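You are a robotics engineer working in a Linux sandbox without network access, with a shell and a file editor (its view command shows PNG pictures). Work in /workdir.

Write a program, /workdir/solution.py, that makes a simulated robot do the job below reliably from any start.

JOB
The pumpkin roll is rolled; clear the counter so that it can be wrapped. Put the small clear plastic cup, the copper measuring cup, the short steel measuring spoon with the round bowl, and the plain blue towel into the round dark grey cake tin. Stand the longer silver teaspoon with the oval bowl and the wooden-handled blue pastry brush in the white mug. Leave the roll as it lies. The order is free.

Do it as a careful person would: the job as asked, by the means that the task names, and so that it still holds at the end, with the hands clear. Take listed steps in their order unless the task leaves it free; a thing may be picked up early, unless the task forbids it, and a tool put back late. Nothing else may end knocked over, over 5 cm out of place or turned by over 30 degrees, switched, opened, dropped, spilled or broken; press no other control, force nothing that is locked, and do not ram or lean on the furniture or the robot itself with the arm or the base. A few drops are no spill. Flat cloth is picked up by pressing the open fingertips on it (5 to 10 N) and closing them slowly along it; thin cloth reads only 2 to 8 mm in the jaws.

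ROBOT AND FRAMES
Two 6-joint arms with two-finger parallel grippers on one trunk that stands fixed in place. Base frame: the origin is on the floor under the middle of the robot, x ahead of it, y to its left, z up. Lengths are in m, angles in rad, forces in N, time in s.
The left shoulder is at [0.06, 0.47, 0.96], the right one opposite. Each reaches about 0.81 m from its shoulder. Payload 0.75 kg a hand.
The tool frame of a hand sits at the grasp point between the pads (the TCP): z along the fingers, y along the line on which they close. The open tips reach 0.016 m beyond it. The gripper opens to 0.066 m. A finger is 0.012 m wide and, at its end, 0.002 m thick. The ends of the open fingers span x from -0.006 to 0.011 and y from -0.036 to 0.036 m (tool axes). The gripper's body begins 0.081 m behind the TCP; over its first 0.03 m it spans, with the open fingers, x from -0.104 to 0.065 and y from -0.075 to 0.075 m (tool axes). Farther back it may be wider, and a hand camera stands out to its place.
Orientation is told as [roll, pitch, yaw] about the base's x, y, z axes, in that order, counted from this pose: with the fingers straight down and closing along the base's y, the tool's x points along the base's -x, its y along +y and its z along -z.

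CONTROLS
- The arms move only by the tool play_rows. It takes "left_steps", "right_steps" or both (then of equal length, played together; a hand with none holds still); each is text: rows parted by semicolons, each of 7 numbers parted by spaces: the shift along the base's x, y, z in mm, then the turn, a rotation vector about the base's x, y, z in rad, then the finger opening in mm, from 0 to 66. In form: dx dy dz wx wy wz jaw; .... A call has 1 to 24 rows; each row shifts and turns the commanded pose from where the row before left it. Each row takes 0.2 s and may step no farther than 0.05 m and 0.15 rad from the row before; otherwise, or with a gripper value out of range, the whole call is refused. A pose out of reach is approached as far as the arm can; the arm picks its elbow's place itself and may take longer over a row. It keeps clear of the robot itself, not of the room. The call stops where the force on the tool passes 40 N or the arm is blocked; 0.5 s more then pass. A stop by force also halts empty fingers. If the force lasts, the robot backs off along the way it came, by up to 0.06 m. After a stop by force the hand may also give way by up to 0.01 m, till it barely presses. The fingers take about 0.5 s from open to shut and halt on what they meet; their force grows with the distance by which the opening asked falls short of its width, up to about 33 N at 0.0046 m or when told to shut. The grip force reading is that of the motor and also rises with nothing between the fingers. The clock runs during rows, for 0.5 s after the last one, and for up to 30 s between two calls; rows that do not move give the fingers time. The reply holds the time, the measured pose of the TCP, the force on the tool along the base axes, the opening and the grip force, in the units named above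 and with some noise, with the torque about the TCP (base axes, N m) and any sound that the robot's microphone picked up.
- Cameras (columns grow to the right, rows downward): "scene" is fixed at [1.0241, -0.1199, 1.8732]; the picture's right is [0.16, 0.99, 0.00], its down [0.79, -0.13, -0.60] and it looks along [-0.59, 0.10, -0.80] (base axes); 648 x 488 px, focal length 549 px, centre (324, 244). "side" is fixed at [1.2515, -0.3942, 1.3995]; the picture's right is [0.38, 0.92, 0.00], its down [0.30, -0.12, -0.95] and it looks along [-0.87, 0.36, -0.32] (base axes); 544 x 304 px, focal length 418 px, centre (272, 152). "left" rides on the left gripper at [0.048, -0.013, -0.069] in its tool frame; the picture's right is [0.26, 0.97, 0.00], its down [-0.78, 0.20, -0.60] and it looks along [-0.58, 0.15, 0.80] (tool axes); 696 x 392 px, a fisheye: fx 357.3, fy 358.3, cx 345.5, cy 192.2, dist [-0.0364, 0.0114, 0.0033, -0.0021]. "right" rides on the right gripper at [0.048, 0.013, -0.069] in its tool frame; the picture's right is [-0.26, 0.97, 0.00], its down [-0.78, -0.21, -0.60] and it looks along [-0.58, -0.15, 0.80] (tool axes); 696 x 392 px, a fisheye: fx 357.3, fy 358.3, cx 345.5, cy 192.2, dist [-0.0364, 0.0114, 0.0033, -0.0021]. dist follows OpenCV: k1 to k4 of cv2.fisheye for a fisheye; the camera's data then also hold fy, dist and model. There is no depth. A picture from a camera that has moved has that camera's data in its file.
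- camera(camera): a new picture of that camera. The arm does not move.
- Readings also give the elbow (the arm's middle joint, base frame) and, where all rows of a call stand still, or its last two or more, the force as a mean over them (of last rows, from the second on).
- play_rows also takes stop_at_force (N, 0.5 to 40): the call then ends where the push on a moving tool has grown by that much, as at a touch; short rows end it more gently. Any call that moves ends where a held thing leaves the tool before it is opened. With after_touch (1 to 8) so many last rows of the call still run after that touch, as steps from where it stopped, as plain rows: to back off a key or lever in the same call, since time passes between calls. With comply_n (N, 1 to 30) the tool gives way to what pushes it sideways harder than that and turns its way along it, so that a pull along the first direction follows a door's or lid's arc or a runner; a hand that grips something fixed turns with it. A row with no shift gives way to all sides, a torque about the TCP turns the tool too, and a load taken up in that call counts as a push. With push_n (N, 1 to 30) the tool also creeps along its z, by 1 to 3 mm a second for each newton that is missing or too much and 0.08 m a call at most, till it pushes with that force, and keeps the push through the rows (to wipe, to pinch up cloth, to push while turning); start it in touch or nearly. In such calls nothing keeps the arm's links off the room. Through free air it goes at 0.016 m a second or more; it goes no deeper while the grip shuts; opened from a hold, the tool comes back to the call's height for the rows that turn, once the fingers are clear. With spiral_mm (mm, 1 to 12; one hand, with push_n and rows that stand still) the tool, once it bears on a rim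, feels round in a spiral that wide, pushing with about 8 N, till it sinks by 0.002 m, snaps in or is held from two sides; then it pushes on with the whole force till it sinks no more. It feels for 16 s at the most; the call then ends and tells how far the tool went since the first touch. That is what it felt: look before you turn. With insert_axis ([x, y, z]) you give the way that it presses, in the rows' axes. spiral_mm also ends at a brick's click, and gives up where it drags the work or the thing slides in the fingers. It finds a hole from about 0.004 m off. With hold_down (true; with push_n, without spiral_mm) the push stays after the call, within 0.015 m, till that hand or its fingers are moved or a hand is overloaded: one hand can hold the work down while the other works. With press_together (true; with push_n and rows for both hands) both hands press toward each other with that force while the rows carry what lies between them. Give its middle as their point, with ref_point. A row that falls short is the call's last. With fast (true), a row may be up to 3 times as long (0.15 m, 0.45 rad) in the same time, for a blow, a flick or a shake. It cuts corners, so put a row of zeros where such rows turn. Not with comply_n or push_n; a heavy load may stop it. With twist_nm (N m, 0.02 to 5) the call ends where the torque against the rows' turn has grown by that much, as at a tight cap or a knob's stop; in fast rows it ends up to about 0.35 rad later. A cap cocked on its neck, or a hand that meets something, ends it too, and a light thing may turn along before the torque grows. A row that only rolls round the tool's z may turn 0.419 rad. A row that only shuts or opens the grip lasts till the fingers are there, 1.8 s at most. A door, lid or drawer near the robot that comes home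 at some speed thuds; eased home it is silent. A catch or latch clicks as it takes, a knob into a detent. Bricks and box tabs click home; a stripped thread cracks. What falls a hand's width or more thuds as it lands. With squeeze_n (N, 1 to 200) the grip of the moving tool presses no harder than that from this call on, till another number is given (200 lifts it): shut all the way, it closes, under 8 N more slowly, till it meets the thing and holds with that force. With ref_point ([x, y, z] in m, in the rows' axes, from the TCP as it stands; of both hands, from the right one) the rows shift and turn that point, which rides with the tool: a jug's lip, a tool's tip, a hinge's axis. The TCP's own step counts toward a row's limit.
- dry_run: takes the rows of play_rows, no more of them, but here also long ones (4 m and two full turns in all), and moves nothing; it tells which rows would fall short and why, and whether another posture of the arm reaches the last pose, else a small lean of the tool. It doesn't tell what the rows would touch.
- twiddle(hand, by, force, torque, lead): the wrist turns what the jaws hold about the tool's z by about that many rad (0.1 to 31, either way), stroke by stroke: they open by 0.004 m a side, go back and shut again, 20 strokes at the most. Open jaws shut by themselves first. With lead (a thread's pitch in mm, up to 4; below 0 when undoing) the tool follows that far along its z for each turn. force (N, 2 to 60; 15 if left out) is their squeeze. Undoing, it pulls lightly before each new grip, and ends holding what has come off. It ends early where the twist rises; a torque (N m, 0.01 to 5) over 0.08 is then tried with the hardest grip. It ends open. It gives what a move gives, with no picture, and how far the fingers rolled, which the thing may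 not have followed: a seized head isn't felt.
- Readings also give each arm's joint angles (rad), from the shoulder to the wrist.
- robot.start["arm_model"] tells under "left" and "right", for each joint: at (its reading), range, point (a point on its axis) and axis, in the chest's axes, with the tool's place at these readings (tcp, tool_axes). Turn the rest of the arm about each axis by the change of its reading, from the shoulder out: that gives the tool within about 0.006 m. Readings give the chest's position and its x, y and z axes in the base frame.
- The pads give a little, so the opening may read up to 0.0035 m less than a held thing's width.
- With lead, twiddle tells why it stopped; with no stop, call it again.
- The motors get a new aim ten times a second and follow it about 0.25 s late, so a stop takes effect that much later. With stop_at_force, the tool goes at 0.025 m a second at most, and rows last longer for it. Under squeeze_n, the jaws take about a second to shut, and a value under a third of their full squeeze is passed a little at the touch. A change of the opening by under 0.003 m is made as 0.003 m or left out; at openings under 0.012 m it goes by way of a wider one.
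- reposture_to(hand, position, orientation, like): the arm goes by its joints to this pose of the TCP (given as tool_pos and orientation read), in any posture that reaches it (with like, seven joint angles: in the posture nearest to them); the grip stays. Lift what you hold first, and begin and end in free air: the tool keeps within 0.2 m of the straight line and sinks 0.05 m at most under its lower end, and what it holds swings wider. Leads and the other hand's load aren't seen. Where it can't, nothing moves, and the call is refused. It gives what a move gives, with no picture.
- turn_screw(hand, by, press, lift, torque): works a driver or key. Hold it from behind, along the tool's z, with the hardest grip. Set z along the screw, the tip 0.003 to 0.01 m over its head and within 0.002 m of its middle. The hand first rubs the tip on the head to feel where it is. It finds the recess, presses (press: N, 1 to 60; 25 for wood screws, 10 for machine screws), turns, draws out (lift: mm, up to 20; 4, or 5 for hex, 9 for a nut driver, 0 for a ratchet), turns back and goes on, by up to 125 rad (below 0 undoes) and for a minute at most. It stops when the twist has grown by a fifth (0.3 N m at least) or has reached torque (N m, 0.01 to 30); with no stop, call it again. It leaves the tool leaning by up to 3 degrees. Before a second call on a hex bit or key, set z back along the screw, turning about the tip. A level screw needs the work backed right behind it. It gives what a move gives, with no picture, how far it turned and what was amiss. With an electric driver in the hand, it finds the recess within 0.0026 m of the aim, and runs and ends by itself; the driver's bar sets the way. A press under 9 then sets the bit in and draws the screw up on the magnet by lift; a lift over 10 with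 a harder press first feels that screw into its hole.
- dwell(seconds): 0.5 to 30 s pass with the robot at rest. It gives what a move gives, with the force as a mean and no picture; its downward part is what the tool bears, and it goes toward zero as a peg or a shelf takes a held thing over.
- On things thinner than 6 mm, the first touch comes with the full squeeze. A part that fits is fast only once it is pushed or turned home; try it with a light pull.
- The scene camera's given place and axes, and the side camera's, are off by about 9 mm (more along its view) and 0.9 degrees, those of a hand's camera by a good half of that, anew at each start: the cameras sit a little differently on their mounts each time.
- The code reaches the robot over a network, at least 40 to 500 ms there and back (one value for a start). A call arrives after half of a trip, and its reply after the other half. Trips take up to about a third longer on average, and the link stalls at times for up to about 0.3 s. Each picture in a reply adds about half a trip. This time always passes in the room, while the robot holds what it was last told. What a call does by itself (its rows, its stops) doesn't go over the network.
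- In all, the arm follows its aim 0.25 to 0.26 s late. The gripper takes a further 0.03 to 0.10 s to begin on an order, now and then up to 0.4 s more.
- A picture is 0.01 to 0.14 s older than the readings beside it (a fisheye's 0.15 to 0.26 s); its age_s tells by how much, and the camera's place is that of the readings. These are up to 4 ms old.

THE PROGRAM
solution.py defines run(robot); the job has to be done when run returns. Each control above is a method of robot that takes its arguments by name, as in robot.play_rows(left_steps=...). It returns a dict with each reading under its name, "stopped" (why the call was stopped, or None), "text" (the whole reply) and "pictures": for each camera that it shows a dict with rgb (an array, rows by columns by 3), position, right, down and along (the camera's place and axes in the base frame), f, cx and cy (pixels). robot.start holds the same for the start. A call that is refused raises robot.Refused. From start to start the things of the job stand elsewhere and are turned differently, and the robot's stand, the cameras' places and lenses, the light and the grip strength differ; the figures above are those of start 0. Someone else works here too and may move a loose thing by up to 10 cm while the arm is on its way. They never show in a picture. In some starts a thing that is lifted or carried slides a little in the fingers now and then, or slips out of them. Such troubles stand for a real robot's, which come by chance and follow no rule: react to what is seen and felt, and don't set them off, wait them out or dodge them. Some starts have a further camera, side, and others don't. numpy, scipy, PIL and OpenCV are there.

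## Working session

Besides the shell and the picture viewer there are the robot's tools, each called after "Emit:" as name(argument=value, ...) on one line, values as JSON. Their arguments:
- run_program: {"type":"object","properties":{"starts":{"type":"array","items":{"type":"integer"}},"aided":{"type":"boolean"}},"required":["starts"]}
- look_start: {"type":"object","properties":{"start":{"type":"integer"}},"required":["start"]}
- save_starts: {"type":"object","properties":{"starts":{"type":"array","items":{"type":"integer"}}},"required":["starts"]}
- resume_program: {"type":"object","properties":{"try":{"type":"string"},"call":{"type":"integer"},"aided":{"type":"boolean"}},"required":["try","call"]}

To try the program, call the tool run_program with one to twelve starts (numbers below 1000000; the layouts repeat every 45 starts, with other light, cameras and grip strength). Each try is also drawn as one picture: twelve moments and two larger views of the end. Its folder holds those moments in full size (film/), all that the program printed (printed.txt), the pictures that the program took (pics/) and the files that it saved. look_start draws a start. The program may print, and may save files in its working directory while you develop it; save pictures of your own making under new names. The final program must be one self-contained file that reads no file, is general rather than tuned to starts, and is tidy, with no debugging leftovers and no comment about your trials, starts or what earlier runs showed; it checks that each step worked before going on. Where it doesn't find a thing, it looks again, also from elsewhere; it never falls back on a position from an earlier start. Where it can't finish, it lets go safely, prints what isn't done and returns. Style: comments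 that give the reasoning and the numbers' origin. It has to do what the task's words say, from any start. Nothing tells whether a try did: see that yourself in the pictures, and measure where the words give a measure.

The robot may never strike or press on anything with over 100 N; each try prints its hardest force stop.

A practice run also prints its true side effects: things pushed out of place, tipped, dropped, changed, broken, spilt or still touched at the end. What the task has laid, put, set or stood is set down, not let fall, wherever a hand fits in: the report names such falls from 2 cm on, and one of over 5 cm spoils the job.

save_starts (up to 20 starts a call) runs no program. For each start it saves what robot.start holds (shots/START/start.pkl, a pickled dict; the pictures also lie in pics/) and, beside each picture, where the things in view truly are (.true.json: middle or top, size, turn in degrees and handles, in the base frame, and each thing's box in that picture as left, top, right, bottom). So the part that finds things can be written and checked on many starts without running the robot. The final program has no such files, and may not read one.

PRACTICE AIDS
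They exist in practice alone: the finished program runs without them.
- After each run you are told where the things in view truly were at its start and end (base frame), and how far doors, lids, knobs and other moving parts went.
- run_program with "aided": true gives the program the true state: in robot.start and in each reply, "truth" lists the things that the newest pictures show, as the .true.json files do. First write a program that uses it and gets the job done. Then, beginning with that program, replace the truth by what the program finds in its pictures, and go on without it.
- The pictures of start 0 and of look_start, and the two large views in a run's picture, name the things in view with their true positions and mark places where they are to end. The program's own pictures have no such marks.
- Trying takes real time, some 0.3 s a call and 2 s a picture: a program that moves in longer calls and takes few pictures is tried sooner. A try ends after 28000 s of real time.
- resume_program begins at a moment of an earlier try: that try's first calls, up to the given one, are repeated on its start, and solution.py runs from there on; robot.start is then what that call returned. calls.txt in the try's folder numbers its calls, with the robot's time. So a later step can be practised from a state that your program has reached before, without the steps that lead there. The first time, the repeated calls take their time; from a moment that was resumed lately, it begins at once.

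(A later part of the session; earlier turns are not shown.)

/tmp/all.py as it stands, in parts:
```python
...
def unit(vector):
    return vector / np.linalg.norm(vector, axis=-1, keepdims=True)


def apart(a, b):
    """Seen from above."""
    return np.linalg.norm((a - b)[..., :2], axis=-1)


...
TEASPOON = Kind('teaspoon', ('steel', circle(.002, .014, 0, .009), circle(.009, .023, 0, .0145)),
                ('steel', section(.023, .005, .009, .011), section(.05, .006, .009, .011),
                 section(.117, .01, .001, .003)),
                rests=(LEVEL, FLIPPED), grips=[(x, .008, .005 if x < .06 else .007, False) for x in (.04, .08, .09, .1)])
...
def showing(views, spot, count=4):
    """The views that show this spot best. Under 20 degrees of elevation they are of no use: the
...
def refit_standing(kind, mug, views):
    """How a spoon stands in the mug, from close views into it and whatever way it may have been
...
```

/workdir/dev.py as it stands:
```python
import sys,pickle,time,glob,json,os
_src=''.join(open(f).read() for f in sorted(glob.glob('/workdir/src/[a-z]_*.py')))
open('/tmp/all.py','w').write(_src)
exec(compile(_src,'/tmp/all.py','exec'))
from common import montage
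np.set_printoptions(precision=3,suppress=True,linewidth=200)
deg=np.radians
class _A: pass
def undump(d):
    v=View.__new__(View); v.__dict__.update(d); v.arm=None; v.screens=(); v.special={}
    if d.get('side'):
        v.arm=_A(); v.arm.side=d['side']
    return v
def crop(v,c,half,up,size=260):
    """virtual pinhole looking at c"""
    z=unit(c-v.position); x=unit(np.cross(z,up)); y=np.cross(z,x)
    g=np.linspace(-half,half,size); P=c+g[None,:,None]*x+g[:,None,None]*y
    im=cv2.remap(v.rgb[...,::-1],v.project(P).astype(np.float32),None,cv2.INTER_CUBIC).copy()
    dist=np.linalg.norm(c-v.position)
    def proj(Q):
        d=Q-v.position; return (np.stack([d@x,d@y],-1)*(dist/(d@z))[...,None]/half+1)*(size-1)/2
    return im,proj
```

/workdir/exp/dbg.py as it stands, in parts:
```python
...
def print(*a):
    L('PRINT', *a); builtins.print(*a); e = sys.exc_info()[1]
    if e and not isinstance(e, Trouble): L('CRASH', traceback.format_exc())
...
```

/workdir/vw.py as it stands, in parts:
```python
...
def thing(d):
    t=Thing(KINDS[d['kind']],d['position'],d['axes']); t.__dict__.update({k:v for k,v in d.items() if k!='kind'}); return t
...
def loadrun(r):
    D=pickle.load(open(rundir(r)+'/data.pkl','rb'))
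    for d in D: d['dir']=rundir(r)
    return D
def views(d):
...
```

View /tmp/m2.png

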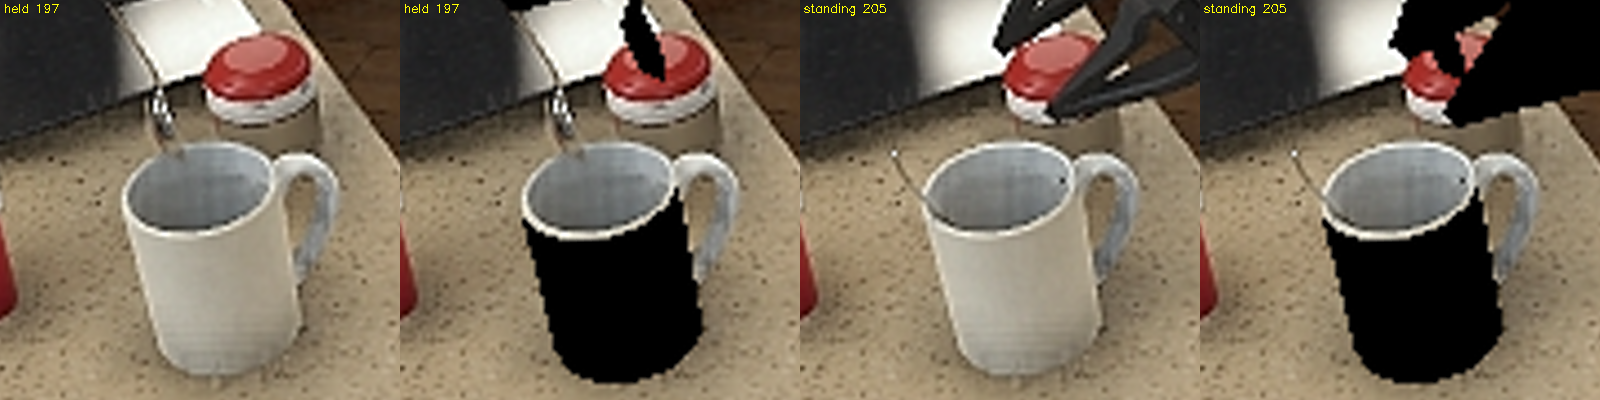

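```bash
cd /workdir; cat src/a_head* src/f_things* src/h_route*
```

```text
"""Clear the counter: two cups, the measuring spoon and the towel go into the cake tin,
the teaspoon and the pastry brush are stood in the mug.

Lengths are in m, angles in rad; a pose is a pair (position, rotation matrix).
"""
import copy
from collections import Counter
from contextlib import suppress
from functools import cached_property, partial

import cv2
import numpy as np
from scipy.ndimage import distance_transform_edt, map_coordinates
from scipy.spatial.transform import Rotation

TOP = 0.91                      # height of a standard counter; the calibration takes up the rest
UP = np.array([0.0, 0.0, 1.0])
DOWN = np.diag([-1.0, 1.0, -1.0])   # tool axes at roll = pitch = yaw = 0
RANDOM = np.random.default_rng(0)


class Trouble(Exception):
    """A step did not work; the caller looks again and retries."""


class NoWay(Trouble):
    """Nothing has moved, for no fitting move was found."""


# ---------------------------------------------------------------- geometry

def rot(vector):
    return Rotation.from_rotvec(vector).as_matrix()


def rotvec(matrix):
    return Rotation.from_matrix(matrix).as_rotvec()


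def about(axis, angle):
    """Rotations about x, y or z (axis 0, 1, 2) for an array of angles."""
    angle = np.asarray(angle, float)
    i, j = (axis + 1) % 3, (axis + 2) % 3
    m = np.zeros(angle.shape + (3, 3))
    m[..., axis, axis] = 1
    m[..., i, i] = m[..., j, j] = np.cos(angle)
    m[..., j, i] = np.sin(angle)
    m[..., i, j] = -m[..., j, i]
    return m


def apply(matrix, vector):
    return np.einsum('...ij,...j->...i', matrix, vector)


def inverse(matrix):
    return np.swapaxes(matrix, -1, -2)


def unit(vector):
    return vector / np.linalg.norm(vector, axis=-1, keepdims=True)


def apart(a, b):
    """Seen from above."""
    return np.linalg.norm((a - b)[..., :2], axis=-1)


def heading(angle):
    angle = np.asarray(angle, float)
    return np.stack([np.cos(angle), np.sin(angle), np.zeros(angle.shape)], -1)


def wrap(angle):
    return (angle + np.pi) % (2 * np.pi) - np.pi


def tool_axes(azimuth, tilt, roll=0.0):
    """Fingers leaning from straight down by `tilt` toward `azimuth`, rolled about themselves."""
    return about(2, azimuth) @ about(1, -np.asarray(tilt)) @ about(2, roll) @ DOWN


def combinations(*lists):
    return [a.ravel() for a in np.meshgrid(*lists, indexing='ij')]


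# ---------------------------------------------------------------- the things of the job

LEVEL, FLIPPED = np.eye(3), about(0, np.pi)


def circle(z, radius, x=0.0, across=None, count=24):
    """A level circle, or an ellipse if `across` gives its half width."""
    return heading(np.arange(count) * 2 * np.pi / count) * (radius, across or radius, 0) + (x, 0, z)


def section(x, width, low, high):
    y = width / 2
    return np.array([(x, -y, low), (x, -y, high), (x, y, high), (x, y, low)])


def spread_out(points, count):
    """Some of the points, each the farthest from those before it, so that the first few already
    outline the shape."""
    chosen, distance = [], np.linalg.norm(points - points.mean(0), axis=1) + 1
    for _ in range(count):
        chosen.append(points[distance.argmax()])
        distance = np.minimum(distance, np.linalg.norm(points - chosen[-1], axis=1))
    return np.array(chosen)


class Field:
    """A table of the distance from a cloud of balls of this radius."""

    REACH = 0.07

    def __init__(self, cloud, cell, radius=0.0):
        self.cell, self.low = cell, cloud.min(0) - self.REACH - radius
        self.size = cloud.max(0) + self.REACH + radius - self.low
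        empty = np.ones((self.size / cell).astype(int) + 2, np.uint8)
        empty[tuple(np.round((cloud - self.low) / cell).astype(int).T)] = 0
        # First within each layer and then across them: all at once takes six times the memory.
        most = int((self.REACH + radius) / cell) + 1
        within = np.minimum(most, [cv2.distanceTransform(layer, cv2.DIST_L2, cv2.DIST_MASK_PRECISE)
                                   for layer in empty]) ** 2
        square = within.copy()
        for step in range(1, most):
            np.minimum(square[step:], within[:-step] + step ** 2, out=square[step:])
            np.minimum(square[:-step], within[step:] + step ** 2, out=square[:-step])
        self.table = np.sqrt(square) * cell - radius

    def distance(self, points):
        points = points - self.low
        inside = (points > 0) & (points < self.size)
        inside = inside[..., 0] & inside[..., 1] & inside[..., 2]
        distance = np.full(inside.shape, self.REACH)
        distance[inside] = map_coordinates(self.table, points[inside].T / self.cell, order=1)
        return distance


class Kind:
    """The shape of a thing in its own axes, which start under the middle of its bowl or head,
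    with x along its handle. Each part is (colour, outline, outline, ...), lofted between these.
    Each grip is (x, z, width, round): where the fingers take it, by a round body or a flat handle."""

    def __init__(self, name, *parts, rests=(LEVEL,), grips=(), squeeze=200):
        self.name, self.grips, self.squeeze = name, np.array(grips), squeeze
        self.rests = rests      # the ways it may lie
        self.parts = [(colour, [np.vstack(pair) for pair in zip(outlines, outlines[1:])])
                      for colour, *outlines in parts]
        surface = []
        for _, *outlines in parts:
            for a, b in zip(outlines, outlines[1:]):
                for outline in np.linspace(a, b, int(np.abs(b - a).max() / 0.002) + 2):
                    after = np.roll(outline, 1, 0)
                    steps = int(np.linalg.norm(after - outline, axis=1).max() / 0.002) + 1
                    surface += list(np.linspace(outline, after, steps, endpoint=False))
        self.cloud, self.field = spread_out(np.vstack(surface), 250), Field(np.vstack(surface), 0.002)
        self.middle = self.parts[0][1][0].mean(0)
        self.radius = np.linalg.norm(self.cloud - self.middle, axis=1).max()
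        self.span = self.cloud[:, 0].min(), self.cloud[:, 0].max()
        self.handled = self.span[1] > 1.2 * self.cloud[:, 1].max()
        self.colours = {colour: [hull for same, hulls in self.parts if same == colour for hull in hulls]
                        for colour, _ in self.parts if colour}


def cup_rests(slope):
    """Upside down, upright, or on its side, rolled at most until its tab meets the counter."""
    return [FLIPPED, LEVEL, *about(1, slope - np.pi / 2) @ about(2, np.linspace(-2.03, 2.03, 7))]


# All sizes were measured in calibrated pictures.
TIN_FLOOR, TIN_RIM, TIN_INSIDE = TOP + 0.004, TOP + 0.075, 0.095
MUG_FLOOR, MUG_RIM, MUG_INSIDE = TOP + 0.007, TOP + 0.095, 0.035
TIN = Kind('cake tin', ('dark', circle(0, .098), circle(.075, .103)),
           (None, circle(.004, TIN_INSIDE), circle(.075, .098)))
MUG = Kind('mug', ('pale', circle(0, .038), circle(.095, .039)),
           ('white', circle(.094, .039), circle(.095, .039)),
           (None, circle(.007, MUG_INSIDE), circle(.095, MUG_INSIDE)),
           ('pale', *(section(0, .013, .023, .031) @ about(1, -turn) * (1.2, 1, 1) + (.039, 0, .053)
                      for turn in np.linspace(0, np.pi, 6))))
# The fingers close lightly on the cups: plastic gives, and a tapered wall shoots out of a hard grip.
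CLEAR_CUP = Kind('clear cup', ('grey', circle(0, .017), circle(.033, .023)),
                 ('grey', section(.023, .014, .032, .033), section(.038, .014, .032, .033)),
                 rests=cup_rests(0.18), grips=[(0, .0165, .044, True)], squeeze=8)
COPPER_CUP = Kind('copper cup', ('copper', circle(0, .019), circle(.03, .028)),
                  ('copper', section(.028, .016, .029, .03), section(.046, .016, .029, .03)),
                  rests=cup_rests(0.29), grips=[(0, .015, .054, True)], squeeze=5)
MEASURING_SPOON = Kind('measuring spoon', ('steel', circle(0, .012), circle(.014, .018)),
                       ('steel', section(.018, .009, .011, .013), section(.066, .011, .009, .012)),
                       rests=(LEVEL, FLIPPED),
                       grips=[(0, .012, .036, True)] * 3 + [(x, .011, .009, False) for x in (.033, .04, .05)])
TEASPOON = Kind('teaspoon', ('steel', circle(.002, .014, 0, .009), circle(.009, .023, 0, .0145)),
                ('steel', section(.023, .005, .009, .011), section(.05, .006, .009, .011),
                 section(.117, .01, .001, .003)),
                rests=(LEVEL, FLIPPED), grips=[(x, .008, .005 if x < .06 else .007, False) for x in (.04, .08, .09, .1)])
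BRUSH = Kind('pastry brush',
             ('blue', section(-.027, .036, 0, .011), section(.027, .036, 0, .011)),
             ('wood', section(.027, .025, .001, .009), section(.08, .017, .001, .009),
              section(.179, .017, .001, .009)),
             grips=[(x, .005, .024 if x < .06 else .018, False) for x in (.045, .08, .095, .11, .13, .15)])
# The space above the mug in which the brush's handle may be, whichever way it leans.
SWAY = Kind('sway', (None, circle(.095, .04), circle(.21, .09), circle(.215, .001)))
# The towel as it hangs from the fingers, in tool axes.
TOWEL = Kind('towel', ('blue', circle(.016, .06, 0, .01), circle(.11, .08, 0, .04)))


def standing(kind, foot, top, spin):
    """Position and axes of a utensil whose head stands at `foot` and whose handle runs through `top`."""
    x, y, z = np.moveaxis(top - foot, -1, 0)
    azimuth, lean = np.arctan2(y, x), np.arctan2(np.hypot(x, y), z)
    axes = about(2, azimuth) @ about(1, lean) @ about(2, spin - azimuth) @ about(1, -np.pi / 2)
    return foot - axes @ (kind.span[0], 0, 0.005), axes


class Thing:
    """A thing of known shape at a pose."""

    level = None        # the height of what it lies on

    def __init__(self, kind, position, axes):
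        self.kind, self.position, self.axes = kind, position, axes

    @classmethod
    def lying(cls, kind, spot, yaw, rest=0, level=TOP):
        """With the middle of its first part over `spot`."""
        axes = about(2, yaw) @ kind.rests[rest]
        middle = axes @ kind.middle
        thing = cls(kind, np.r_[spot[:2] - middle[:2], level - (kind.cloud @ axes[2]).min()], axes)
        thing.yaw, thing.rest, thing.level = yaw, rest, level
        return thing

    def shifted(self, shift):
        thing = copy.copy(self)
        thing.position = self.position + shift
        return thing

    def carried(self, tcp, axes):
        """For a thing given in tool axes: where it is with the tool at this pose."""
        return Thing(self.kind, tcp + axes @ self.position, axes @ self.axes)

    def seen_from(self, tcp, axes):
        return Thing(self.kind, (self.position - tcp) @ axes, axes.T @ self.axes)

    def world(self, points):
        return self.position + points @ self.axes.T

    def distance(self, points):
        return self.kind.field.distance((points - self.position) @ self.axes)

    @property
    def middle(self):
        return self.world(self.kind.middle)

    @property
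    def foot(self):
        """The tip of a utensil's head."""
        return self.world(np.array([self.kind.span[0], 0, 0.005]))

    @property
    def cloud(self):
        return self.world(self.kind.cloud)

    @property
    def hulls(self):
        return [self.world(hull) for _, hulls in self.kind.parts for hull in hulls]


# ---------------------------------------------------------------- keeping clear

class Room:
    """What the hand has to keep clear of: the counter, `firm` shapes, and `loose` ones that the
    fingers or their load may nudge aside. It enters `shunned` ones only where it has to."""

    FAR = 0.035

    def __init__(self, firm=(), loose=(), shunned=()):
        self.firm, self.loose, self.shunned = list(firm), list(loose), list(shunned)

    def distance(self, points, radius=0.0):
        """Of balls from the nearest shape, up to FAR; the counter is not counted."""
        distance = np.full(points.shape[:-1], self.FAR)
        for shape in self.firm + self.loose:
            distance = np.minimum(distance, shape.distance(points) - radius)
        return distance

    def least(self, points):
        """The least distance for each entry of the first axis."""
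        return self.distance(points).min(tuple(range(1, points.ndim - 1)))

    def gap(self, points, radius=0.0):
        """The least distance of each set of balls from the things and the counter."""
        return np.minimum(self.distance(points, radius), points[..., 2] - radius - TOP).min(-1)

    def body_gap(self, arm, q):
        """The same for the forearm (35 mm thick about its axis) and the hand but its fingers."""
        elbow, wrist, tcp, axes = arm.chain(q)
        forearm = np.linspace(elbow, wrist, 8, axis=-2)
        return np.minimum(self.gap(forearm, 0.035), self.gap(carried(arm.palm, tcp, axes)))

    def whole_gap(self, arm, q):
        return np.minimum(self.body_gap(arm, q), self.gap(carried(arm.tip(), *arm.pose(q))))


def carried(points, tcp, axes):
    """Points given in tool axes, for each of the tool's poses."""
    return tcp[..., None, :] + points @ inverse(axes)


def route(arm, goal, room, urgent=False):
    """Joint waypoints to `goal` that keep 30 mm clear, or as much as the two ends allow. If they
    can, they also pass higher than the mug, for it may be moved while the arm is on its way.
    An `urgent` move takes the best way even if it is tight."""
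    def faults(vias):
        """By how much this way comes too near, and a cost for keeping less than is wished."""
        path = densify(np.vstack([arm.q, vias, goal]), 0.03)
        tcp, axes = arm.pose(path)
        gone = np.r_[0, np.cumsum(np.linalg.norm(np.diff(tcp, axis=0), axis=1))]

        def lack(values, slope, enough):
            needed = np.minimum(values[0] + slope * gone, values[-1] + slope * (gone[-1] - gone))
            return np.maximum(np.minimum(needed - 0.004, enough) - values, 0).max()

        gap, height = room.whole_gap(arm, path), carried(arm.tip(), tcp, axes)[..., 2].min(1)
        cost = lack(gap, 0.2, 0.03) + 0.2 * lack(height, 0.5, MUG_RIM + 0.01)
        if room.shunned:
            cost += lack(Room(room.shunned).whole_gap(arm, path), 0.2, 0.02)
        return lack(gap, 0.06, 0.014), cost

    low, high = np.minimum(LOW, arm.q), np.maximum(HIGH, arm.q)
    best, least = None, (np.inf, np.inf)
    # First up and over: a turn of the shoulder lifts the hand about 0.6 m a rad.
    for lifts in sorted(zip(*combinations(*[(0, .07, .14, .22, .32, .45)] * 2)), key=sum):
        first, last = np.array([arm.q, goal]) - np.outer(lifts, np.eye(6)[1])
        vias = np.clip([first, (first + last) / 2, last], low, high)
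        too_near, cost = faults(vias)
        if (found := (too_near, cost + 0.005 * sum(lifts))) < least:
            best, least = vias, found
        if cost == 0:
            break
    # Then, if need be, random detours.
    for count in range(400):
        if least[0] == 0:
            break
        change = RANDOM.normal(0, (0.05, 0.12, 0.25)[count % 3], (3, 6)) * (RANDOM.random((3, 1)) < 0.6)
        vias = np.clip(best + change, low, high)
        if (found := faults(vias)) < least:
            best, least = vias, found
    if least[0] > 0.001 and not urgent:
        raise NoWay('no free way for the %s arm' % arm.side)
    return np.vstack([best, goal])


def visibility(view, clear, points):
    pixels = np.round(view.project(points)).astype(int)
    return clear[np.clip(pixels[..., 1], 0, len(clear) - 1),
                 np.clip(pixels[..., 0], 0, clear.shape[1] - 1)]


def best_view(arm, spots, earlier, room, distance, roll=None):
    """Joint angles from which the hand's camera adds the most to the `earlier` views of `spots`.
    `roll` asks for a wrist angle."""
    random, count = np.random.default_rng(len(earlier)), 5000
    lens = arm.lens
    lens.opening = arm.opening
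    lens.place()
    lens_tcp, lens_axes = arm.pose(lens.q)
    # The picture is free of the fingers from its top edge down to about row 120.
    eye, ray = lens.mount[0], lens.mount[1] @ lens.rays(np.array([lens.centre[0], 95]))
    target = spots[random.integers(len(spots), size=count)]
    outward = np.arctan2(*(target - SHOULDER[arm.side]).T[1::-1])
    axes = tool_axes(outward + random.uniform(-1.6, 1.6, count), random.uniform(-.3, 1.1, count),
                     random.uniform(-np.pi, np.pi, count))
    tcp = target - apply(axes, eye + ray * distance * random.uniform(1, 1.5, (count, 1)))
    q = arm.solve(tcp, axes)
    usable = (slack(q) > 0.05) & (q[:, 2] > CRANK + 0.55) & ((axes @ ray)[:, 2] < -0.55)
    if roll is not None:
        usable &= np.abs(q[:, 5] - roll) < 0.6
    tcp, axes, q = (a[usable][:400] for a in (tcp, axes, q))
    sight = spots - (tcp + axes @ eye)[:, None]
    length, sight = np.linalg.norm(sight, axis=-1), unit(sight)
    worth = (visibility(lens, lens.unblocked(), lens_tcp + (spots - tcp[:, None]) @ axes @ lens_axes.T)
             * np.maximum(-sight[..., 2], 0) * np.minimum(1, distance / length))
    for view in earlier:
        # A second look is worth little from the same side and more from another.
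        before = unit(spots - view.position)
        near = np.linalg.norm(spots - view.position, axis=-1) < 1.7 * distance
        apart = 1 - np.exp(-((sight - before) ** 2).sum(-1) / 0.2)
        worth *= np.where(near & (visibility(view, view.unblocked(), spots) > 0),
                          0.25 + 0.45 * apart, 1)
    worth /= 1 + 0.05 * np.abs(q - arm.q).max(1, keepdims=True)
    order = np.argsort(-worth.mean(1))
    order = order[Room(room.firm + room.shunned, room.loose).whole_gap(arm, q[order]) > 0.03]
    order = order[:3000 // len(spots)]
    # Nothing may stand in the line of sight.
    lines = spots[:, None] + sight[order][:, :, None] * np.arange(0.025, distance, 0.01)[:, None]
    worth = (worth[order] * ramp(room.distance(lines).min(-1), 0.003, 0.012)).mean(1)
    if not worth.any():
        raise NoWay('no place to look from')
    return q[order[worth.argmax()]]
```

```bash
cd /workdir; cat src/i_plan*
```

```text
# ---------------------------------------------------------------- planning


AWKWARD, FORBIDDEN = 10, 50     # costs; an easy grip or drop costs 1 to 3
WITHDRAW = 0.06         # so far back the fingers are free of a handle that crosses them at a slant


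class Options:
    """Arrays that describe many ways to grip or set down a thing: the tool's pose (tcp, axes),
    the way from there `back` to where the hand hovers, the fingers' `opening` and a `cost`."""

    def __init__(self, **arrays):
        self.__dict__.update(arrays)

    def __len__(self):
        return len(self.cost)

    def __getitem__(self, index):
        return Options(**{name: array[index] for name, array in vars(self).items()})

    def __add__(self, other):
        return Options(**{name: np.concatenate([array, vars(other)[name]]) for name, array in vars(self).items()})

    def alone(self):
        """One option, as an array of one."""
        return Options(**{name: np.array([value]) for name, value in vars(self).items()})

    def best(self, count, limit=FORBIDDEN):
        order = np.argsort(self.cost)[:count]
        return self[order[self.cost[order] < limit]]


def crowding(gap, least, scale):
    """The cost of a gap: forbidden under `least`, and fading over `scale` from there."""
    return 3 * np.exp(np.minimum((least - gap) / scale, 5)) + FORBIDDEN * (gap < least)


def stretching(q):
    """The cost of a posture. As the elbow straightens, its friction reads as an ever greater
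    force on the tool, which reaches the robot's 40 N stop at a bend of about 0.35 rad."""
    return crowding(slack(q), 0.01, 0.06) + 2 * (0.4 / np.maximum(q[..., 2] - CRANK, 0.2)) ** 4


def appraise(arm, options, room, load=None, count=40):
    """The most promising options, with the cost of coming near the arm's limits or anything else."""
    shares = np.array([0, 0.15, 0.35, 0.65, 1])[:, None, None]
    options = options[options.cost < FORBIDDEN]
    options.q = arm.solve(options.tcp + shares * options.back, options.axes).swapaxes(0, 1)
    options.cost = options.cost + stretching(options.q).max(1)
    options, firm, loose = options.best(60 * count), Room(room.firm), Room(room.loose)

    def touching(options, stations, few):
        """The hand arrives within about 3 mm; the clouds' spacing hides 2 mm more of a load."""
        pose = arm.pose(options.q[:, stations])
        points = carried(finger_points(options.opening)[:, None, ::7 if few else 1], *pose)
        cost = crowding(firm.least(points), 0.003, 0.004) + 30 * np.exp(-loose.least(points) / 0.002)
        if load is not None:
            points = carried(load[:40 if few else None], *pose)
            cost += crowding(firm.least(points), 0.004, 0.003) + 8 * np.exp(-loose.least(points) / 0.004)
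        return cost

    # A first sifting by a few points saves most of the work.
    options = options[np.argsort(options.cost + touching(options, [0], True))[:8 * count]]
    options.cost += crowding(room.body_gap(arm, options.q[:, 0]), 0.004, 0.008)
    if hasattr(options, 'withdrawn'):       # the joint angles to which the empty hand goes on
        options.cost += crowding(room.body_gap(arm, options.withdrawn), 0.004, 0.008)
    rough = options.cost + touching(options, [0, 2, 3], True)
    for chosen in np.split(np.argsort(rough), range(count, len(rough), count)):
        batch = options[chosen]
        batch.cost += touching(batch, range(5), False)
        batch.cost += crowding(room.body_gap(arm, batch.q[:, 2:]).min(1), 0.004, 0.002)
        if (batch.cost < FORBIDDEN).any() or (rough[chosen] > FORBIDDEN).any():
            break
    return batch.best(count, np.inf)


def grips(thing, choices):
    """Ways to grip a lying thing, one for each row of six choices between -1 and 1."""
    place, side, slanted, pitch, turn, skew = np.clip(choices, -1, 0.999).T
    x, z, width, is_round = thing.kind.grips[np.int_((place + 1) / 2 * len(thing.kind.grips))].T
    point = thing.world(np.stack([x, 0 * x, z], -1))
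    # The fingers close across a handle, and at 0.2 rad out of level both tips still meet it. Round
    # a round body they may turn freely about its axis, and on a cup that lies on its side they may
    # close askew, up to across its corners.
    tipped = 0.4 * (skew - np.clip(skew, -0.5, 0.5)) * (1 - is_round)
    # They open 10 mm beyond each side of the thing, or down to 4 mm if a handle has a close neighbour.
    narrowed = np.maximum(turn, 0) * (1 - is_round)
    pitch, turn, skew = 1.08 * pitch, turn * is_round, skew * is_round
    on_side, upside_down = abs(thing.axes[2, 2]) < 0.7, is_round * (thing.axes[2, 2] < -0.7)
    azimuth = thing.yaw + np.pi * (side > 0) + (0.8 * skew if on_side else np.pi / 2 * turn)
    roll = 0.55 * turn if on_side else 0.3 * skew * upside_down + tipped
    axes = about(2, azimuth) @ about(0, roll) @ about(1, pitch) @ DOWN
    width += 0.01 * np.abs(skew) * on_side
    opening = np.minimum(width + 0.02 - 0.012 * narrowed, OPEN)
    # The thing lies 13 mm behind the fingertips if the counter allows. Beside a round body these
    # stay 3 mm above it, but beside a flat handle they are aimed into it, so that they surely touch.
    tcp = point - axes @ (0.0025, 0, 0.003)
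    lowest = carried(finger_points(np.where(upside_down, width, opening), [.016]), tcp, axes)[..., 2].min(1)
    raised = np.maximum(thing.level + np.where(is_round, 0.003, -0.001) - lowest, 0)
    # A cup that is upside down narrows upward and squirts out of the pads, unless one at least
    # bears on its very rim: the tips' lowest corners go down on the counter abreast of its middle.
    # If it does squirt, let that be toward the robot: they go a millimetre farther.
    tips = carried(finger_points(0, [.016]), tcp, axes)
    weight = np.exp((tips[..., 2].min(1, keepdims=True) - tips[..., 2]) / 0.001)[..., None]
    corner = (tips * weight).sum(1) / weight.sum(1) - 0.0015 * axes[..., 2]
    tcp += np.where(upside_down[:, None], np.c_[(point - corner)[:, :2], thing.level - 0.003 - lowest],
                    raised[:, None] * UP)
    back = 0.06 * unit(unit(UP - axes[:, 2:, 1] * axes[..., 1]) - (slanted[:, None] > 0) * axes[..., 2])
    cost = 0.8 * pitch ** 2 + 0.2 * (slanted > 0) + 3 * np.linalg.norm(point - thing.cloud.mean(0), axis=1)
    cost += 3 * roll ** 2 + 1.5 * skew ** 2 + (raised / 0.003) ** 2 if on_side else 30 * roll ** 2
    # Tipped fingers may roll a flat handle on edge. A neck under 6 mm is struck with the full
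    # squeeze, and may spin away.
    cost += 30 * np.abs(tipped) + 8 * (width < 0.006) + 4 * narrowed
    return Options(tcp=tcp, axes=axes, back=back, opening=opening, cost=cost,
                   point=point, width=width, choices=choices)


def good_grips(arm, thing, room):
    """The ways in which this arm can take the thing, the cheapest first: random ones, and more
    of them near the best of these."""
    def appraised(choices, count):
        options = appraise(arm, grips(thing, choices), room, count=count)
        # The open fingers must not come down on the thing itself.
        fingers = carried(finger_points(options.opening)[:, None], *arm.pose(options.q[:, :3]))
        options.cost += crowding(Room([thing]).least(fingers), 0.003, 0.002)
        return options.best(count, np.inf)

    options = appraised(RANDOM.uniform(-1, 1, (4000 if thing.kind.grips[:, 3].any() else 1200, 6)), 300)
    if len(options) and options.cost[0] > 3:
        options += appraised(RANDOM.choice(options.choices[:10], 1000) + RANDOM.normal(0, 0.07, (1000, 6)), 40)
    return options.best(len(options))


def unlike(options, grip):
    """The grips that differ from this one in place or direction."""
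    return options[(np.linalg.norm(options.point - grip.point, axis=1) > 0.025)
                   | (np.linalg.norm(options.axes - grip.axes, axis=(1, 2)) > 0.4)]


def suited(options, thing, home):
    """A utensil goes into the mug head down: head up it is top-heavy, and its head can catch on the
    fingers. These stay above the rim, so 0.1 m of it have to lie below them."""
    along = (options.point - thing.position) @ thing.axes[:, 0]
    return options[(along - thing.kind.span[0] > 0.1) | (home.kind is TIN)]


def into_tin(choices, arm, held, grip, tin):
    """Ways to set a held thing down on the floor of the tin, one for each row of choices."""
    count = len(choices)
    # The rim is in the way of a slanted hand, so the hand rights itself partly and the thing tips.
    righted = np.arccos(np.clip(-grip.axes[2, 2], -1, 1)) * np.abs(choices[:, :1])
    axes = (about(2, np.pi * choices[:, 1])
            @ rot(righted * unit(np.cross(UP, grip.axes[:, 2]) + (1e-9, 0, 0))) @ grip.axes)
    cloud = np.vstack([held.cloud[:80], finger_points(grip.opening, [.016])]) @ inverse(axes)
    offset = 0.07 * choices[:, 2:5] * (1, 1, 0)
    tcp = tin.middle + offset
    tcp[:, 2] = TIN_FLOOR + 0.002 - cloud[..., 2].min(1)
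    level = held.cloud[:80] @ grip.axes[2]
    sinking = cloud[:, :80, 2].mean(1) - cloud[..., 2].min(1) - (level.mean() - level.min())
    # Things go to the wall, and rather to the far one, which suits a slanted hand. That leaves
    # room for the next ones.
    cost = ((sinking / 0.008) ** 2 + righted[:, 0] ** 2 + 3 - 30 * np.linalg.norm(offset, axis=1)
            - 10 * offset @ unit(tin.middle - SHOULDER[arm.side]))
    cost[np.linalg.norm((offset[:, None] + cloud)[..., :2], axis=-1).max(1) > TIN_INSIDE - 0.005] = np.inf
    return Options(tcp=tcp, axes=axes, back=np.tile(UP * (TIN_RIM - TIN_FLOOR + 0.025), (count, 1)),
                   opening=np.full(count, min(grip.width + 0.012, OPEN)), cost=cost)


def into_mug(choices, arm, held, grip, mug):
    """Ways to stand a held utensil on the floor of the mug, one for each row of choices."""
    count, axis = len(choices), mug.middle * (1, 1, 0)
    foot, way = 0.022 * choices[:, :3] * (1, 1, 0), heading(np.pi * choices[:, 2])
    lean = 0.016 + 0.014 * choices[:, 3]
    position, turned = standing(held.kind, foot + (MUG_FLOOR + 0.005) * UP,
                                foot + lean[:, None] * way + MUG_RIM * UP, np.pi * choices[:, 4])
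    axes = turned @ held.axes.T
    cloud = carried(held.kind.cloud[:60], position, turned)
    inside = cloud[..., 2] < MUG_RIM
    wall = MUG_INSIDE - (np.linalg.norm(cloud[..., :2], axis=-1) * inside).max(1)
    # Leaning by about 8 degrees, it tips that way until it meets the rim, and its foot stays put.
    fall = np.sqrt(np.maximum(MUG_INSIDE ** 2 - np.cross(foot, way)[:, 2] ** 2, 0)) - (foot * way).sum(1)
    cost = ((lean - 0.012) / 0.008) ** 2 + (fall / 0.04) ** 2 + 2 * np.maximum(axes[:, 2, 2] + 0.4, 0)
    if held.kind is TEASPOON:       # it comes first, and leaves a half of the mug to the brush: best the near one
        side = unit(2 * foot + fall[:, None] * way)
        cost += (np.where(inside, 0.008 - apply(cloud, side), 0).max(1) / 0.005) ** 2
        cost += 1 - side @ unit(mug.middle - SHOULDER[arm.side])
    cost[(wall < 0.004) | (axes[:, 2, 2] > 0.05)] = np.inf
    tcp, back = axis + position - axes @ held.position, np.tile((MUG_RIM - MUG_FLOOR + 0.015) * UP, (count, 1))
    withdrawn = arm.solve(np.array([tcp, tcp + back]) - WITHDRAW * axes[..., 2], axes)
    return Options(tcp=tcp, axes=axes, back=back, opening=np.full(count, grip.width + 0.024),
                   withdrawn=withdrawn[0], cost=cost + crowding(slack(withdrawn).min(0), 0, 0.02))


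def drops(arm, held, grip, home, room, spreads=(0.15, 0.05), like=None):
    """The cheapest way in which this arm can put a held thing into its home, or None. Random ones
    are tried, or those near `like`, and then others ever nearer to the best of them."""
    choices = RANDOM.uniform(-1, 1, (3000 if home.kind is TIN else 20000, 5))
    if like is not None:
        choices = np.vstack([like.choices, like.choices + RANDOM.normal(0, 0.1, (600, 5)), choices])
    for spread in *spreads, 0:
        options = (into_tin if home.kind is TIN else into_mug)(choices, arm, held, grip, home)
        options.choices = choices
        options = appraise(arm, options, room, held.cloud)
        if not len(options):
            return None
        best = options.choices[:5]
        choices = np.vstack([best, RANDOM.choice(best, 600) + RANDOM.normal(0, spread, (600, 5))])
    return options[0] if options.cost[0] < FORBIDDEN else None


def within_reach(arms, home):
    """The arms whose fingertips get to this home, the nearest first."""
    distance = {arm: np.linalg.norm(home.middle - SHOULDER[arm.side]) for arm in arms}
    return [arm for arm in sorted(arms, key=distance.get) if distance[arm] < 0.83]


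def direct_plan(arms, thing, home, room, tries=8):
    """The cheapest way to take the thing straight to its home: (cost, arm, grip, drop)."""
    best = np.inf, None, None, None
    for arm in within_reach(arms, home):
        options = suited(good_grips(arm, thing, room), thing, home)
        for _ in range(tries):
            if not len(options) or options.cost[0] + 2 > best[0]:
                break
            grip = options[0]
            drop = drops(arm, thing.seen_from(grip.tcp, grip.axes), grip, home, room, [0.12])
            if drop is not None and grip.cost + drop.cost < best[0]:
                best = grip.cost + drop.cost, arm, grip, drop
            options = unlike(options, grip)
    return best


def pinches(towel, count=3000):
    """Ways to pinch up the towel: at its middle, closing along its long side. It then hangs
    as a fold that is only as wide as its short side, and so fits into the tin."""
    middle = towel.mean(0)
    x, y, _ = np.linalg.svd(towel - middle, full_matrices=False)[2][0]
    dx, dy, turn, pitch = RANDOM.normal(0, 1, (4, count)) * RANDOM.uniform(0, 2, count)
    azimuth = np.arctan2(-x, y) + np.pi * RANDOM.integers(2, size=count) + 0.3 * turn
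    tcp = middle + np.c_[0.012 * dx, 0.012 * dy, np.full(count, 0.026)]
    return Options(tcp=tcp, axes=tool_axes(azimuth, 0.15 * pitch), back=np.tile(0.1 * UP, (count, 1)),
                   opening=np.full(count, OPEN), cost=dx ** 2 + dy ** 2 + turn ** 2 + pitch ** 2)


def towel_drops(tin, count=4000):
    """Ways to lower the hanging towel into the middle of the tin, as far as the fingers can go."""
    offset = RANDOM.uniform(-1, 1, (count, 3)) * (0.015, 0.015, 0.025) + 0.025 * UP
    tilt, azimuth, roll = RANDOM.uniform((0, -1.5, -np.pi), (0.8, 1.5, np.pi), (count, 3)).T
    # At the hover its hem is 15 mm above the rim.
    tcp = tin.middle * (1, 1, 0) + (TOP + 0.05) * UP + offset
    back = (TIN_RIM + 0.125 - tcp[:, 2:]) * UP
    cost = ((offset / (0.01, 0.01, 0.02)) ** 2).sum(1) + 3 * tilt ** 2
    return Options(tcp=tcp, axes=tool_axes(azimuth, tilt, roll), back=back,
                   opening=np.full(count, 0.035), cost=cost)


def onto_counter(options, thing, target):
    """These grips, moved along with the thing to the target."""
    turn = target.axes @ thing.axes.T
    moved = options[:]
    moved.tcp = target.position + (options.tcp - thing.position) @ turn.T + 0.002 * UP
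    moved.axes, moved.back = turn @ options.axes, options.back @ turn.T
    moved.index = np.arange(len(options))
    return moved


def margins(area, clouds):
    """How far each cloud lies inside an area on the map of the counter."""
    inside = distance_transform_edt(np.pad(area, 1))[1:-1, 1:-1] * COUNTER.cell
    return map_coordinates(inside, np.moveaxis(COUNTER.index(clouds), -1, 0), order=1).min(1)


def free_places(thing, bare, room, count=30000):
    """Random poses in which the thing would lie on bare counter and 15 mm clear of everything,
    with a cost for lying near the counter's edge or near other things."""
    cells = np.argwhere(bare)
    cells = cells[margins(bare, COUNTER.at(cells)[:, None]) > 0.015]
    spot = COUNTER.at(RANDOM.choice(cells, count) + RANDOM.uniform(-0.5, 0.5, (count, 2)))
    yaw, model = RANDOM.uniform(-np.pi, np.pi, count), Thing.lying(thing.kind, np.zeros(3), 0, thing.rest)
    position = spot * (1, 1, 0) + about(2, yaw) @ model.position
    axes = about(2, yaw) @ model.axes
    cloud = carried(thing.kind.cloud[:20], position, axes)
    margin = margins(bare, cloud)
    places = Options(spot=spot, yaw=yaw, position=position, axes=axes, cost=crowding(margin, 0.008, 0.012))
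    places = places[margin > 0.008]
    places.cost += crowding(room.least(cloud[margin > 0.008]), 0.015, 0.006)
    return places.best(count)


def strain(arm, options, thing, places):
    """For each of the places, the cost of the easiest of these grips there, by reach alone."""
    turn = (places.axes @ thing.axes.T)[:, None]
    tcp = places.position[:, None] + apply(turn, options.tcp - thing.position)
    cost = options.cost + stretching(arm.solve(tcp, turn @ options.axes))
    return cost.min(1, initial=FORBIDDEN)


def relay_plan(arms, taker, thing, home, room, bare, tries=6):
    """A way to lay the thing down where the `taker` can go on with it:
    (cost of both moves, arm, grip, place)."""
    givers = {arm: good_grips(arm, thing, room).best(150) for arm in arms}
    places = free_places(thing, bare, room)
    places = places[RANDOM.permutation(len(places))[:4000]]
    places.total = places.cost + np.min([strain(arm, options[::4], thing, places)
                                         for arm, options in givers.items()], 0)
    places = places[places.total < FORBIDDEN]
    takes = suited(grips(thing, RANDOM.uniform(-1, 1, (300, 6))), thing, home)
    places.total += strain(taker, takes[:100], thing, places)
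    places = places[np.argsort(places.total)]
    places = places[places.total < FORBIDDEN]
    best = np.inf, None, None, None
    while len(places) and tries > 0:
        place = places[0]
        target = Thing.lying(thing.kind, place.spot, place.yaw, thing.rest)
        ways = [(way.cost[0], arm, options[way.index[0]]) for arm, options in givers.items()
                for way in [appraise(arm, onto_counter(options, thing, target), room, count=8).best(1)]
                if len(way)]
        cost, arm, grip = min(ways, key=lambda way: way[0], default=(np.inf, None, None))
        # Should no place do for a utensil, the widest turn to the left is a step toward one.
        last_resort = FORBIDDEN + np.pi - wrap(place.yaw - thing.yaw)
        if home.kind is MUG and cost + place.cost < AWKWARD and last_resort < best[0]:
            best = last_resort, arm, grip, target
        cost += place.cost + direct_plan([taker], target, home, room, 3)[0] if ways else np.inf
        if cost < best[0]:
            best = cost, arm, grip, target
        tries -= 1 if np.isfinite(cost) else 0.15
        # The next one to be tried has to differ in place or direction.
        places = places[apart(places.spot, place.spot) / 0.04 + np.abs(wrap(places.yaw - place.yaw)) / 0.5 > 1]
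    return best


def shifts(arms, thing, home, room, slab, count=60000):
    """Random shifts on the counter's `slab` after which the thing is easier to take than it is now."""
    options, takers = grips(thing, RANDOM.uniform(-1, 1, (800, 6))), within_reach(arms, home)

    def effort(shift):
        """Where no grip is found, nearness counts. A hand that cannot go on to the home costs extra."""
        moved, costs = options[:], []
        moved.tcp = options.tcp + shift
        for arm in arms:
            distance = apart(thing.middle + shift, SHOULDER[arm.side])
            worst = 2 * AWKWARD + 100 * max(distance - 0.72, 0)
            costs += [appraise(arm, moved, room, count=5).cost.min(initial=worst) + 4 * (arm not in takers)]
        return min(costs)

    steps = 0.02 * np.arange(-6, 7)
    table = np.array([[effort(np.array([x, y, 0])) for y in steps] for x in steps])
    shift = RANDOM.uniform(0.03, 0.105, (count, 1)) * heading(RANDOM.uniform(-np.pi, np.pi, count))
    # A pushed thing ends up to 20 mm from where it should.
    cost = map_coordinates(cv2.GaussianBlur(table, None, 0.8), shift.T[:2] / 0.02 + 6, order=1)
    cost[margins(slab, thing.cloud[:10] + shift[:, None]) < 0.025] = np.inf
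    return Options(shift=shift, cost=cost).best(count // 3, table[6, 6] - 3)


def strokes(thing, wanted, end, room):
    """Ways to give a thing the `wanted` shifts with one `end` of the brush (0 is its head): the
    brush's pose 8 mm behind the thing and 5 mm above the counter, and the `stroke` from there."""
    count, way = len(wanted), unit(wanted.shift)
    turn, slope, spin = RANDOM.uniform((-1.8, 0.2, -np.pi), (1.8, 1.3, np.pi), (count, 3)).T
    ends = [0 * way, apply(about(2, turn), way) + np.tan(slope)[:, None] * UP]
    position, axes = standing(BRUSH, *(ends[::-1] if end else ends), spin)
    cloud = BRUSH.cloud[np.abs(BRUSH.cloud[:, 0] - BRUSH.span[end]) < 0.05][:40]
    tip = carried(cloud, position, axes)
    lowest = tip[np.arange(count), tip[..., 2].argmin(1)]
    shift = np.r_[thing.middle[:2], TOP + 0.005] - 0.04 * way - lowest
    # The point that touches first has to push straight at the thing's middle, or the thing veers off.
    for _ in range(6):
        gaps = thing.distance(tip + shift[:, None])
        nearest, gap = tip[np.arange(count), gaps.argmin(1)] + shift, gaps.min(1)
        miss = np.cross(nearest - thing.middle, way)[:, 2:] * np.cross(UP, way) + (gap[:, None] - 0.008) * way
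        shift += miss
    # It also has to push more along the counter than down onto it.
    closing = (gap - thing.distance(nearest + 0.004 * way)) / 0.004
    options = Options(position=position + shift, axes=axes, stroke=wanted.shift + 0.008 * way,
                      cost=wanted.cost + 8 * (1 - closing))
    options = options[(np.linalg.norm(miss, axis=1) < 0.002) & (closing > 0.7)]
    along = np.linspace(0, options.stroke, 5, axis=1)[:, :, None]
    for points in thing.cloud[:30] + along, carried(BRUSH.cloud[:30], options.position, options.axes)[:, None] + along:
        options.cost += crowding(Room(room.firm).least(points), 0.006, 0.01)
        options.cost += 4 * np.exp(-Room(room.loose).least(points) / 0.008)
    return options.best(count)


def rake_plan(arms, thing, wanted, brush, room, tries=30):
    """A way to give a thing one of the `wanted` shifts with the brush: (cost, arm, grip, way)."""
    poses, best = [strokes(thing, wanted, end, room) for end in (0, 1)], (np.inf, None, None, None)
    for arm in arms:
        options = good_grips(arm, brush, Room(room.firm, room.loose + [thing]))
        for _ in range(tries):
            if not len(options):
                break
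            grip = options[0]
            held = brush.seen_from(grip.tcp, grip.axes)
            ways = poses[int((grip.point - brush.position) @ brush.axes[:, 0] < np.mean(BRUSH.span))][:]
            ways.axes = ways.axes @ held.axes.T
            ways.tcp, ways.opening = ways.position - ways.axes @ held.position, np.full(len(ways), grip.width)
            ways.back = np.tile(0.06 * UP, (len(ways), 1))
            # First where the stroke begins, then where it ends.
            ways = appraise(arm, ways, room, count=10)
            ends = ways[:]
            ends.tcp, ends.index = ways.tcp + ways.stroke, np.arange(len(ways))
            for end in appraise(arm, ends, room, count=10).best(1):
                if grip.cost + end.cost < best[0]:
                    best = grip.cost + end.cost, arm, grip, ways[end.index]
            options = unlike(options, grip)
    return best
```

```bash
cd /workdir; cat > t_empty.py <<'E'
from vw import *
from multiprocessing import Pool
def f(r):
    out=[]
    D=loadrun(r[5:]+('' if len(glob.glob(r+'*'))==1 else '/.'))
    for d in D:
        if d['tag'] not in('survey','look','mug') or 'mug' not in d['things'] or 'pastry brush' in d['stowed']: continue
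        m=thing(d['things']['mug'])
        tr=d['truth'].get('teaspoon'); tm=d['truth'].get('mug') or d['truth'].get('white mug')
        if tr is None: continue
        inm=tr['centre'][2]>0.96 and apart(np.array(tr['centre']),m.middle)<.06
        near=[v for v in d['views'] if v['side'] and np.linalg.norm(v['position']-m.middle)<0.33 and unit(v['position']-m.middle)[2]>0.6]
        if not near: continue
        V=views(dict(d,views=near+[v for v in d['views'] if not v['side']]))
        V=showing(V,m.middle+(0,0,.03),2)
        if not V: continue
        b=refit_standing(TEASPOON,m,V)
        out.append('%-14s %-6s %3d in %d nv %d sc %.2f seen %.2f'%(r[5:],d['tag'],d['n'],inm,len(V),b.score,b.seen))
    return out
rs=[r for r in sorted(glob.glob('runs/0[34]*')) if os.path.exists(r+'/data.pkl') and int(r[5:8])>=37]
with Pool(os.cpu_count()) as p:
    for o in p.imap(f,rs):
        for l in o: print(l,flush=True)
E
nproc; time python t_empty.py 2>&1 | sort -k5,5 -k9,9 | tail -90
```

```text
2
039_start117   survey  50 in 0 nv 2 sc 0.01 seen 0.04
039_start119   survey  50 in 0 nv 2 sc 0.01 seen 0.18
040_start122   survey  50 in 0 nv 2 sc 0.01 seen 0.16
037_start106   survey  50 in 0 nv 2 sc 0.03 seen 0.28
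037_start108   look    66 in 0 nv 2 sc 0.04 seen 0.37
040_start127   survey  50 in 0 nv 2 sc 0.04 seen 0.21
038_start110   survey  49 in 0 nv 2 sc 0.05 seen 0.14
038_start107   survey  50 in 0 nv 2 sc 0.06 seen 0.33
037_start107   survey  50 in 0 nv 2 sc 0.07 seen 0.31
038_start112   survey  50 in 0 nv 2 sc 0.07 seen 0.56
039_start115   survey  50 in 0 nv 2 sc 0.07 seen 0.25
040_start123   survey  50 in 0 nv 2 sc 0.08 seen 0.55
037_start109   survey  50 in 0 nv 2 sc 0.09 seen 0.47
039_start118   survey  50 in 0 nv 2 sc 0.09 seen 0.57
039_start120   look    66 in 0 nv 2 sc 0.09 seen 0.34
037_start105   survey  50 in 0 nv 2 sc 0.10 seen 0.65
039_start121   survey  50 in 0 nv 2 sc 0.10 seen 0.43
040_start125   survey  50 in 0 nv 2 sc 0.10 seen 0.52
037_start109   look    57 in 0 nv 1 sc 0.11 seen 0.07
040_start116   survey  50 in 0 nv 2 sc 0.11 seen 0.20
040_start124   survey  50 in 0 nv 2 sc 0.11 seen 0.38
037_start156   survey  50 in 0 nv 2 sc 0.12 seen 0.23
039_start116   look   214 in 0 nv 1 sc 0.12 seen 0.05
039_start116   survey  50 in 0 nv 2 sc 0.12 seen 0.30
039_start119   look    75 in 0 nv 2 sc 0.13 seen 0.88
039_start116   look   256 in 0 nv 2 sc 0.14 seen 0.47
039_start116   look   318 in 0 nv 1 sc 0.14 seen 0.26
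038_start113   look    78 in 0 nv 2 sc 0.15 seen 0.36
039_start116   look   245 in 0 nv 2 sc 0.15 seen 0.35
039_start120   look   107 in 0 nv 2 sc 0.15 seen 0.07
039_start116   look   282 in 0 nv 1 sc 0.16 seen 0.23
037_start100   survey  50 in 0 nv 2 sc 0.17 seen 0.06
039_start120   look   100 in 0 nv 2 sc 0.17 seen 0.06
038_start100   survey  50 in 0 nv 2 sc 0.18 seen 0.07
038_start107   look    88 in 0 nv 1 sc 0.19 seen 0.02
039_start116   look   328 in 0 nv 2 sc 0.19 seen 0.39
039_start120   survey  50 in 0 nv 2 sc 0.19 seen 0.08
040_start122   look    88 in 0 nv 2 sc 0.19 seen 0.07
037_start107   look    88 in 0 nv 1 sc 0.20 seen 0.02
039_start116   look   235 in 0 nv 1 sc 0.20 seen 0.27
039_start116   look   292 in 0 nv 2 sc 0.20 seen 0.39
037_start107   look   281 in 0 nv 1 sc 0.21 seen 0.02
037_start107   look    57 in 0 nv 1 sc 0.22 seen 0.02
040_start122   look    57 in 0 nv 1 sc 0.22 seen 0.08
040_start122   look   121 in 0 nv 1 sc 0.22 seen 0.08
037_start107   look   324 in 0 nv 1 sc 0.23 seen 0.02
037_start108   look   238 in 0 nv 1 sc 0.26 seen 0.10
037_start106   look    57 in 0 nv 1 sc 0.27 seen 0.04
037_start108   look    73 in 0 nv 2 sc 0.27 seen 0.24
037_start156   look    68 in 0 nv 1 sc 0.27 seen 0.03
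039_start115   look    57 in 0 nv 1 sc 0.27 seen 0.17
039_start115   look    88 in 0 nv 1 sc 0.27 seen 0.17
040_start125   look    57 in 0 nv 1 sc 0.28 seen 0.03
037_start109   look    89 in 0 nv 1 sc 0.29 seen 0.09
039_start117   look    58 in 0 nv 2 sc 0.30 seen 0.05
039_start119   look   266 in 0 nv 1 sc 0.31 seen 0.03
037_start105   look   145 in 0 nv 1 sc 0.35 seen 0.05
038_start113   look   109 in 0 nv 1 sc 0.35 seen 0.09
040_start126   survey  50 in 0 nv 2 sc 0.39 seen 0.28
037_start105   look    57 in 0 nv 1 sc 0.40 seen 0.03
037_start105   look   231 in 0 nv 1 sc 0.40 seen 0.03
037_start105   look   248 in 0 nv 1 sc 0.40 seen 0.03
037_start105   look   166 in 0 nv 1 sc 0.41 seen 0.03
039_start117   look    90 in 0 nv 1 sc 0.43 seen 0.07
040_start126   look    57 in 0 nv 1 sc 0.47 seen 0.14
040_start116   look   263 in 1 nv 1 sc 0.11 seen 0.08
040_start127   look   217 in 1 nv 2 sc 0.18 seen 0.77
038_start112   look   214 in 1 nv 2 sc 0.19 seen 1.27
038_start112   mug    214 in 1 nv 2 sc 0.19 seen 1.27
037_start109   look   222 in 1 nv 2 sc 0.22 seen 0.09
038_start114   look   197 in 1 nv 2 sc 0.22 seen 1.24
038_start114   mug    197 in 1 nv 2 sc 0.22 seen 1.24
038_start113   look   211 in 1 nv 2 sc 0.23 seen 1.34
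038_start113   mug    211 in 1 nv 2 sc 0.23 seen 1.34
037_start156   look   321 in 1 nv 1 sc 0.25 seen 0.35
038_start110   look   240 in 1 nv 2 sc 0.25 seen 1.31
038_start110   mug    240 in 1 nv 2 sc 0.25 seen 1.31
037_start156   look   170 in 1 nv 1 sc 0.26 seen 0.35
038_start107   look   219 in 1 nv 2 sc 0.27 seen 1.55
038_start107   mug    219 in 1 nv 2 sc 0.27 seen 1.55
039_start121   look   197 in 1 nv 1 sc 0.27 seen 0.13
037_start106   look   219 in 1 nv 1 sc 0.29 seen 0.12
038_start100   look   223 in 1 nv 2 sc 0.30 seen 0.58
038_start100   mug    223 in 1 nv 2 sc 0.30 seen 0.58
038_start113   look   218 in 1 nv 1 sc 0.33 seen 0.09
040_start125   look   220 in 1 nv 1 sc 0.39 seen 0.03
038_start112   look   221 in 1 nv 1 sc 0.40 seen 0.08
040_start122   look   190 in 1 nv 2 sc 0.42 seen 0.55
039_start117   look   211 in 1 nv 1 sc 0.44 seen 0.08
037_start109   look   195 in 1 nv 2 sc 0.48 seen 0.70
real	2m11.881s
user	4m9.216s
sys	0m0.709s
```

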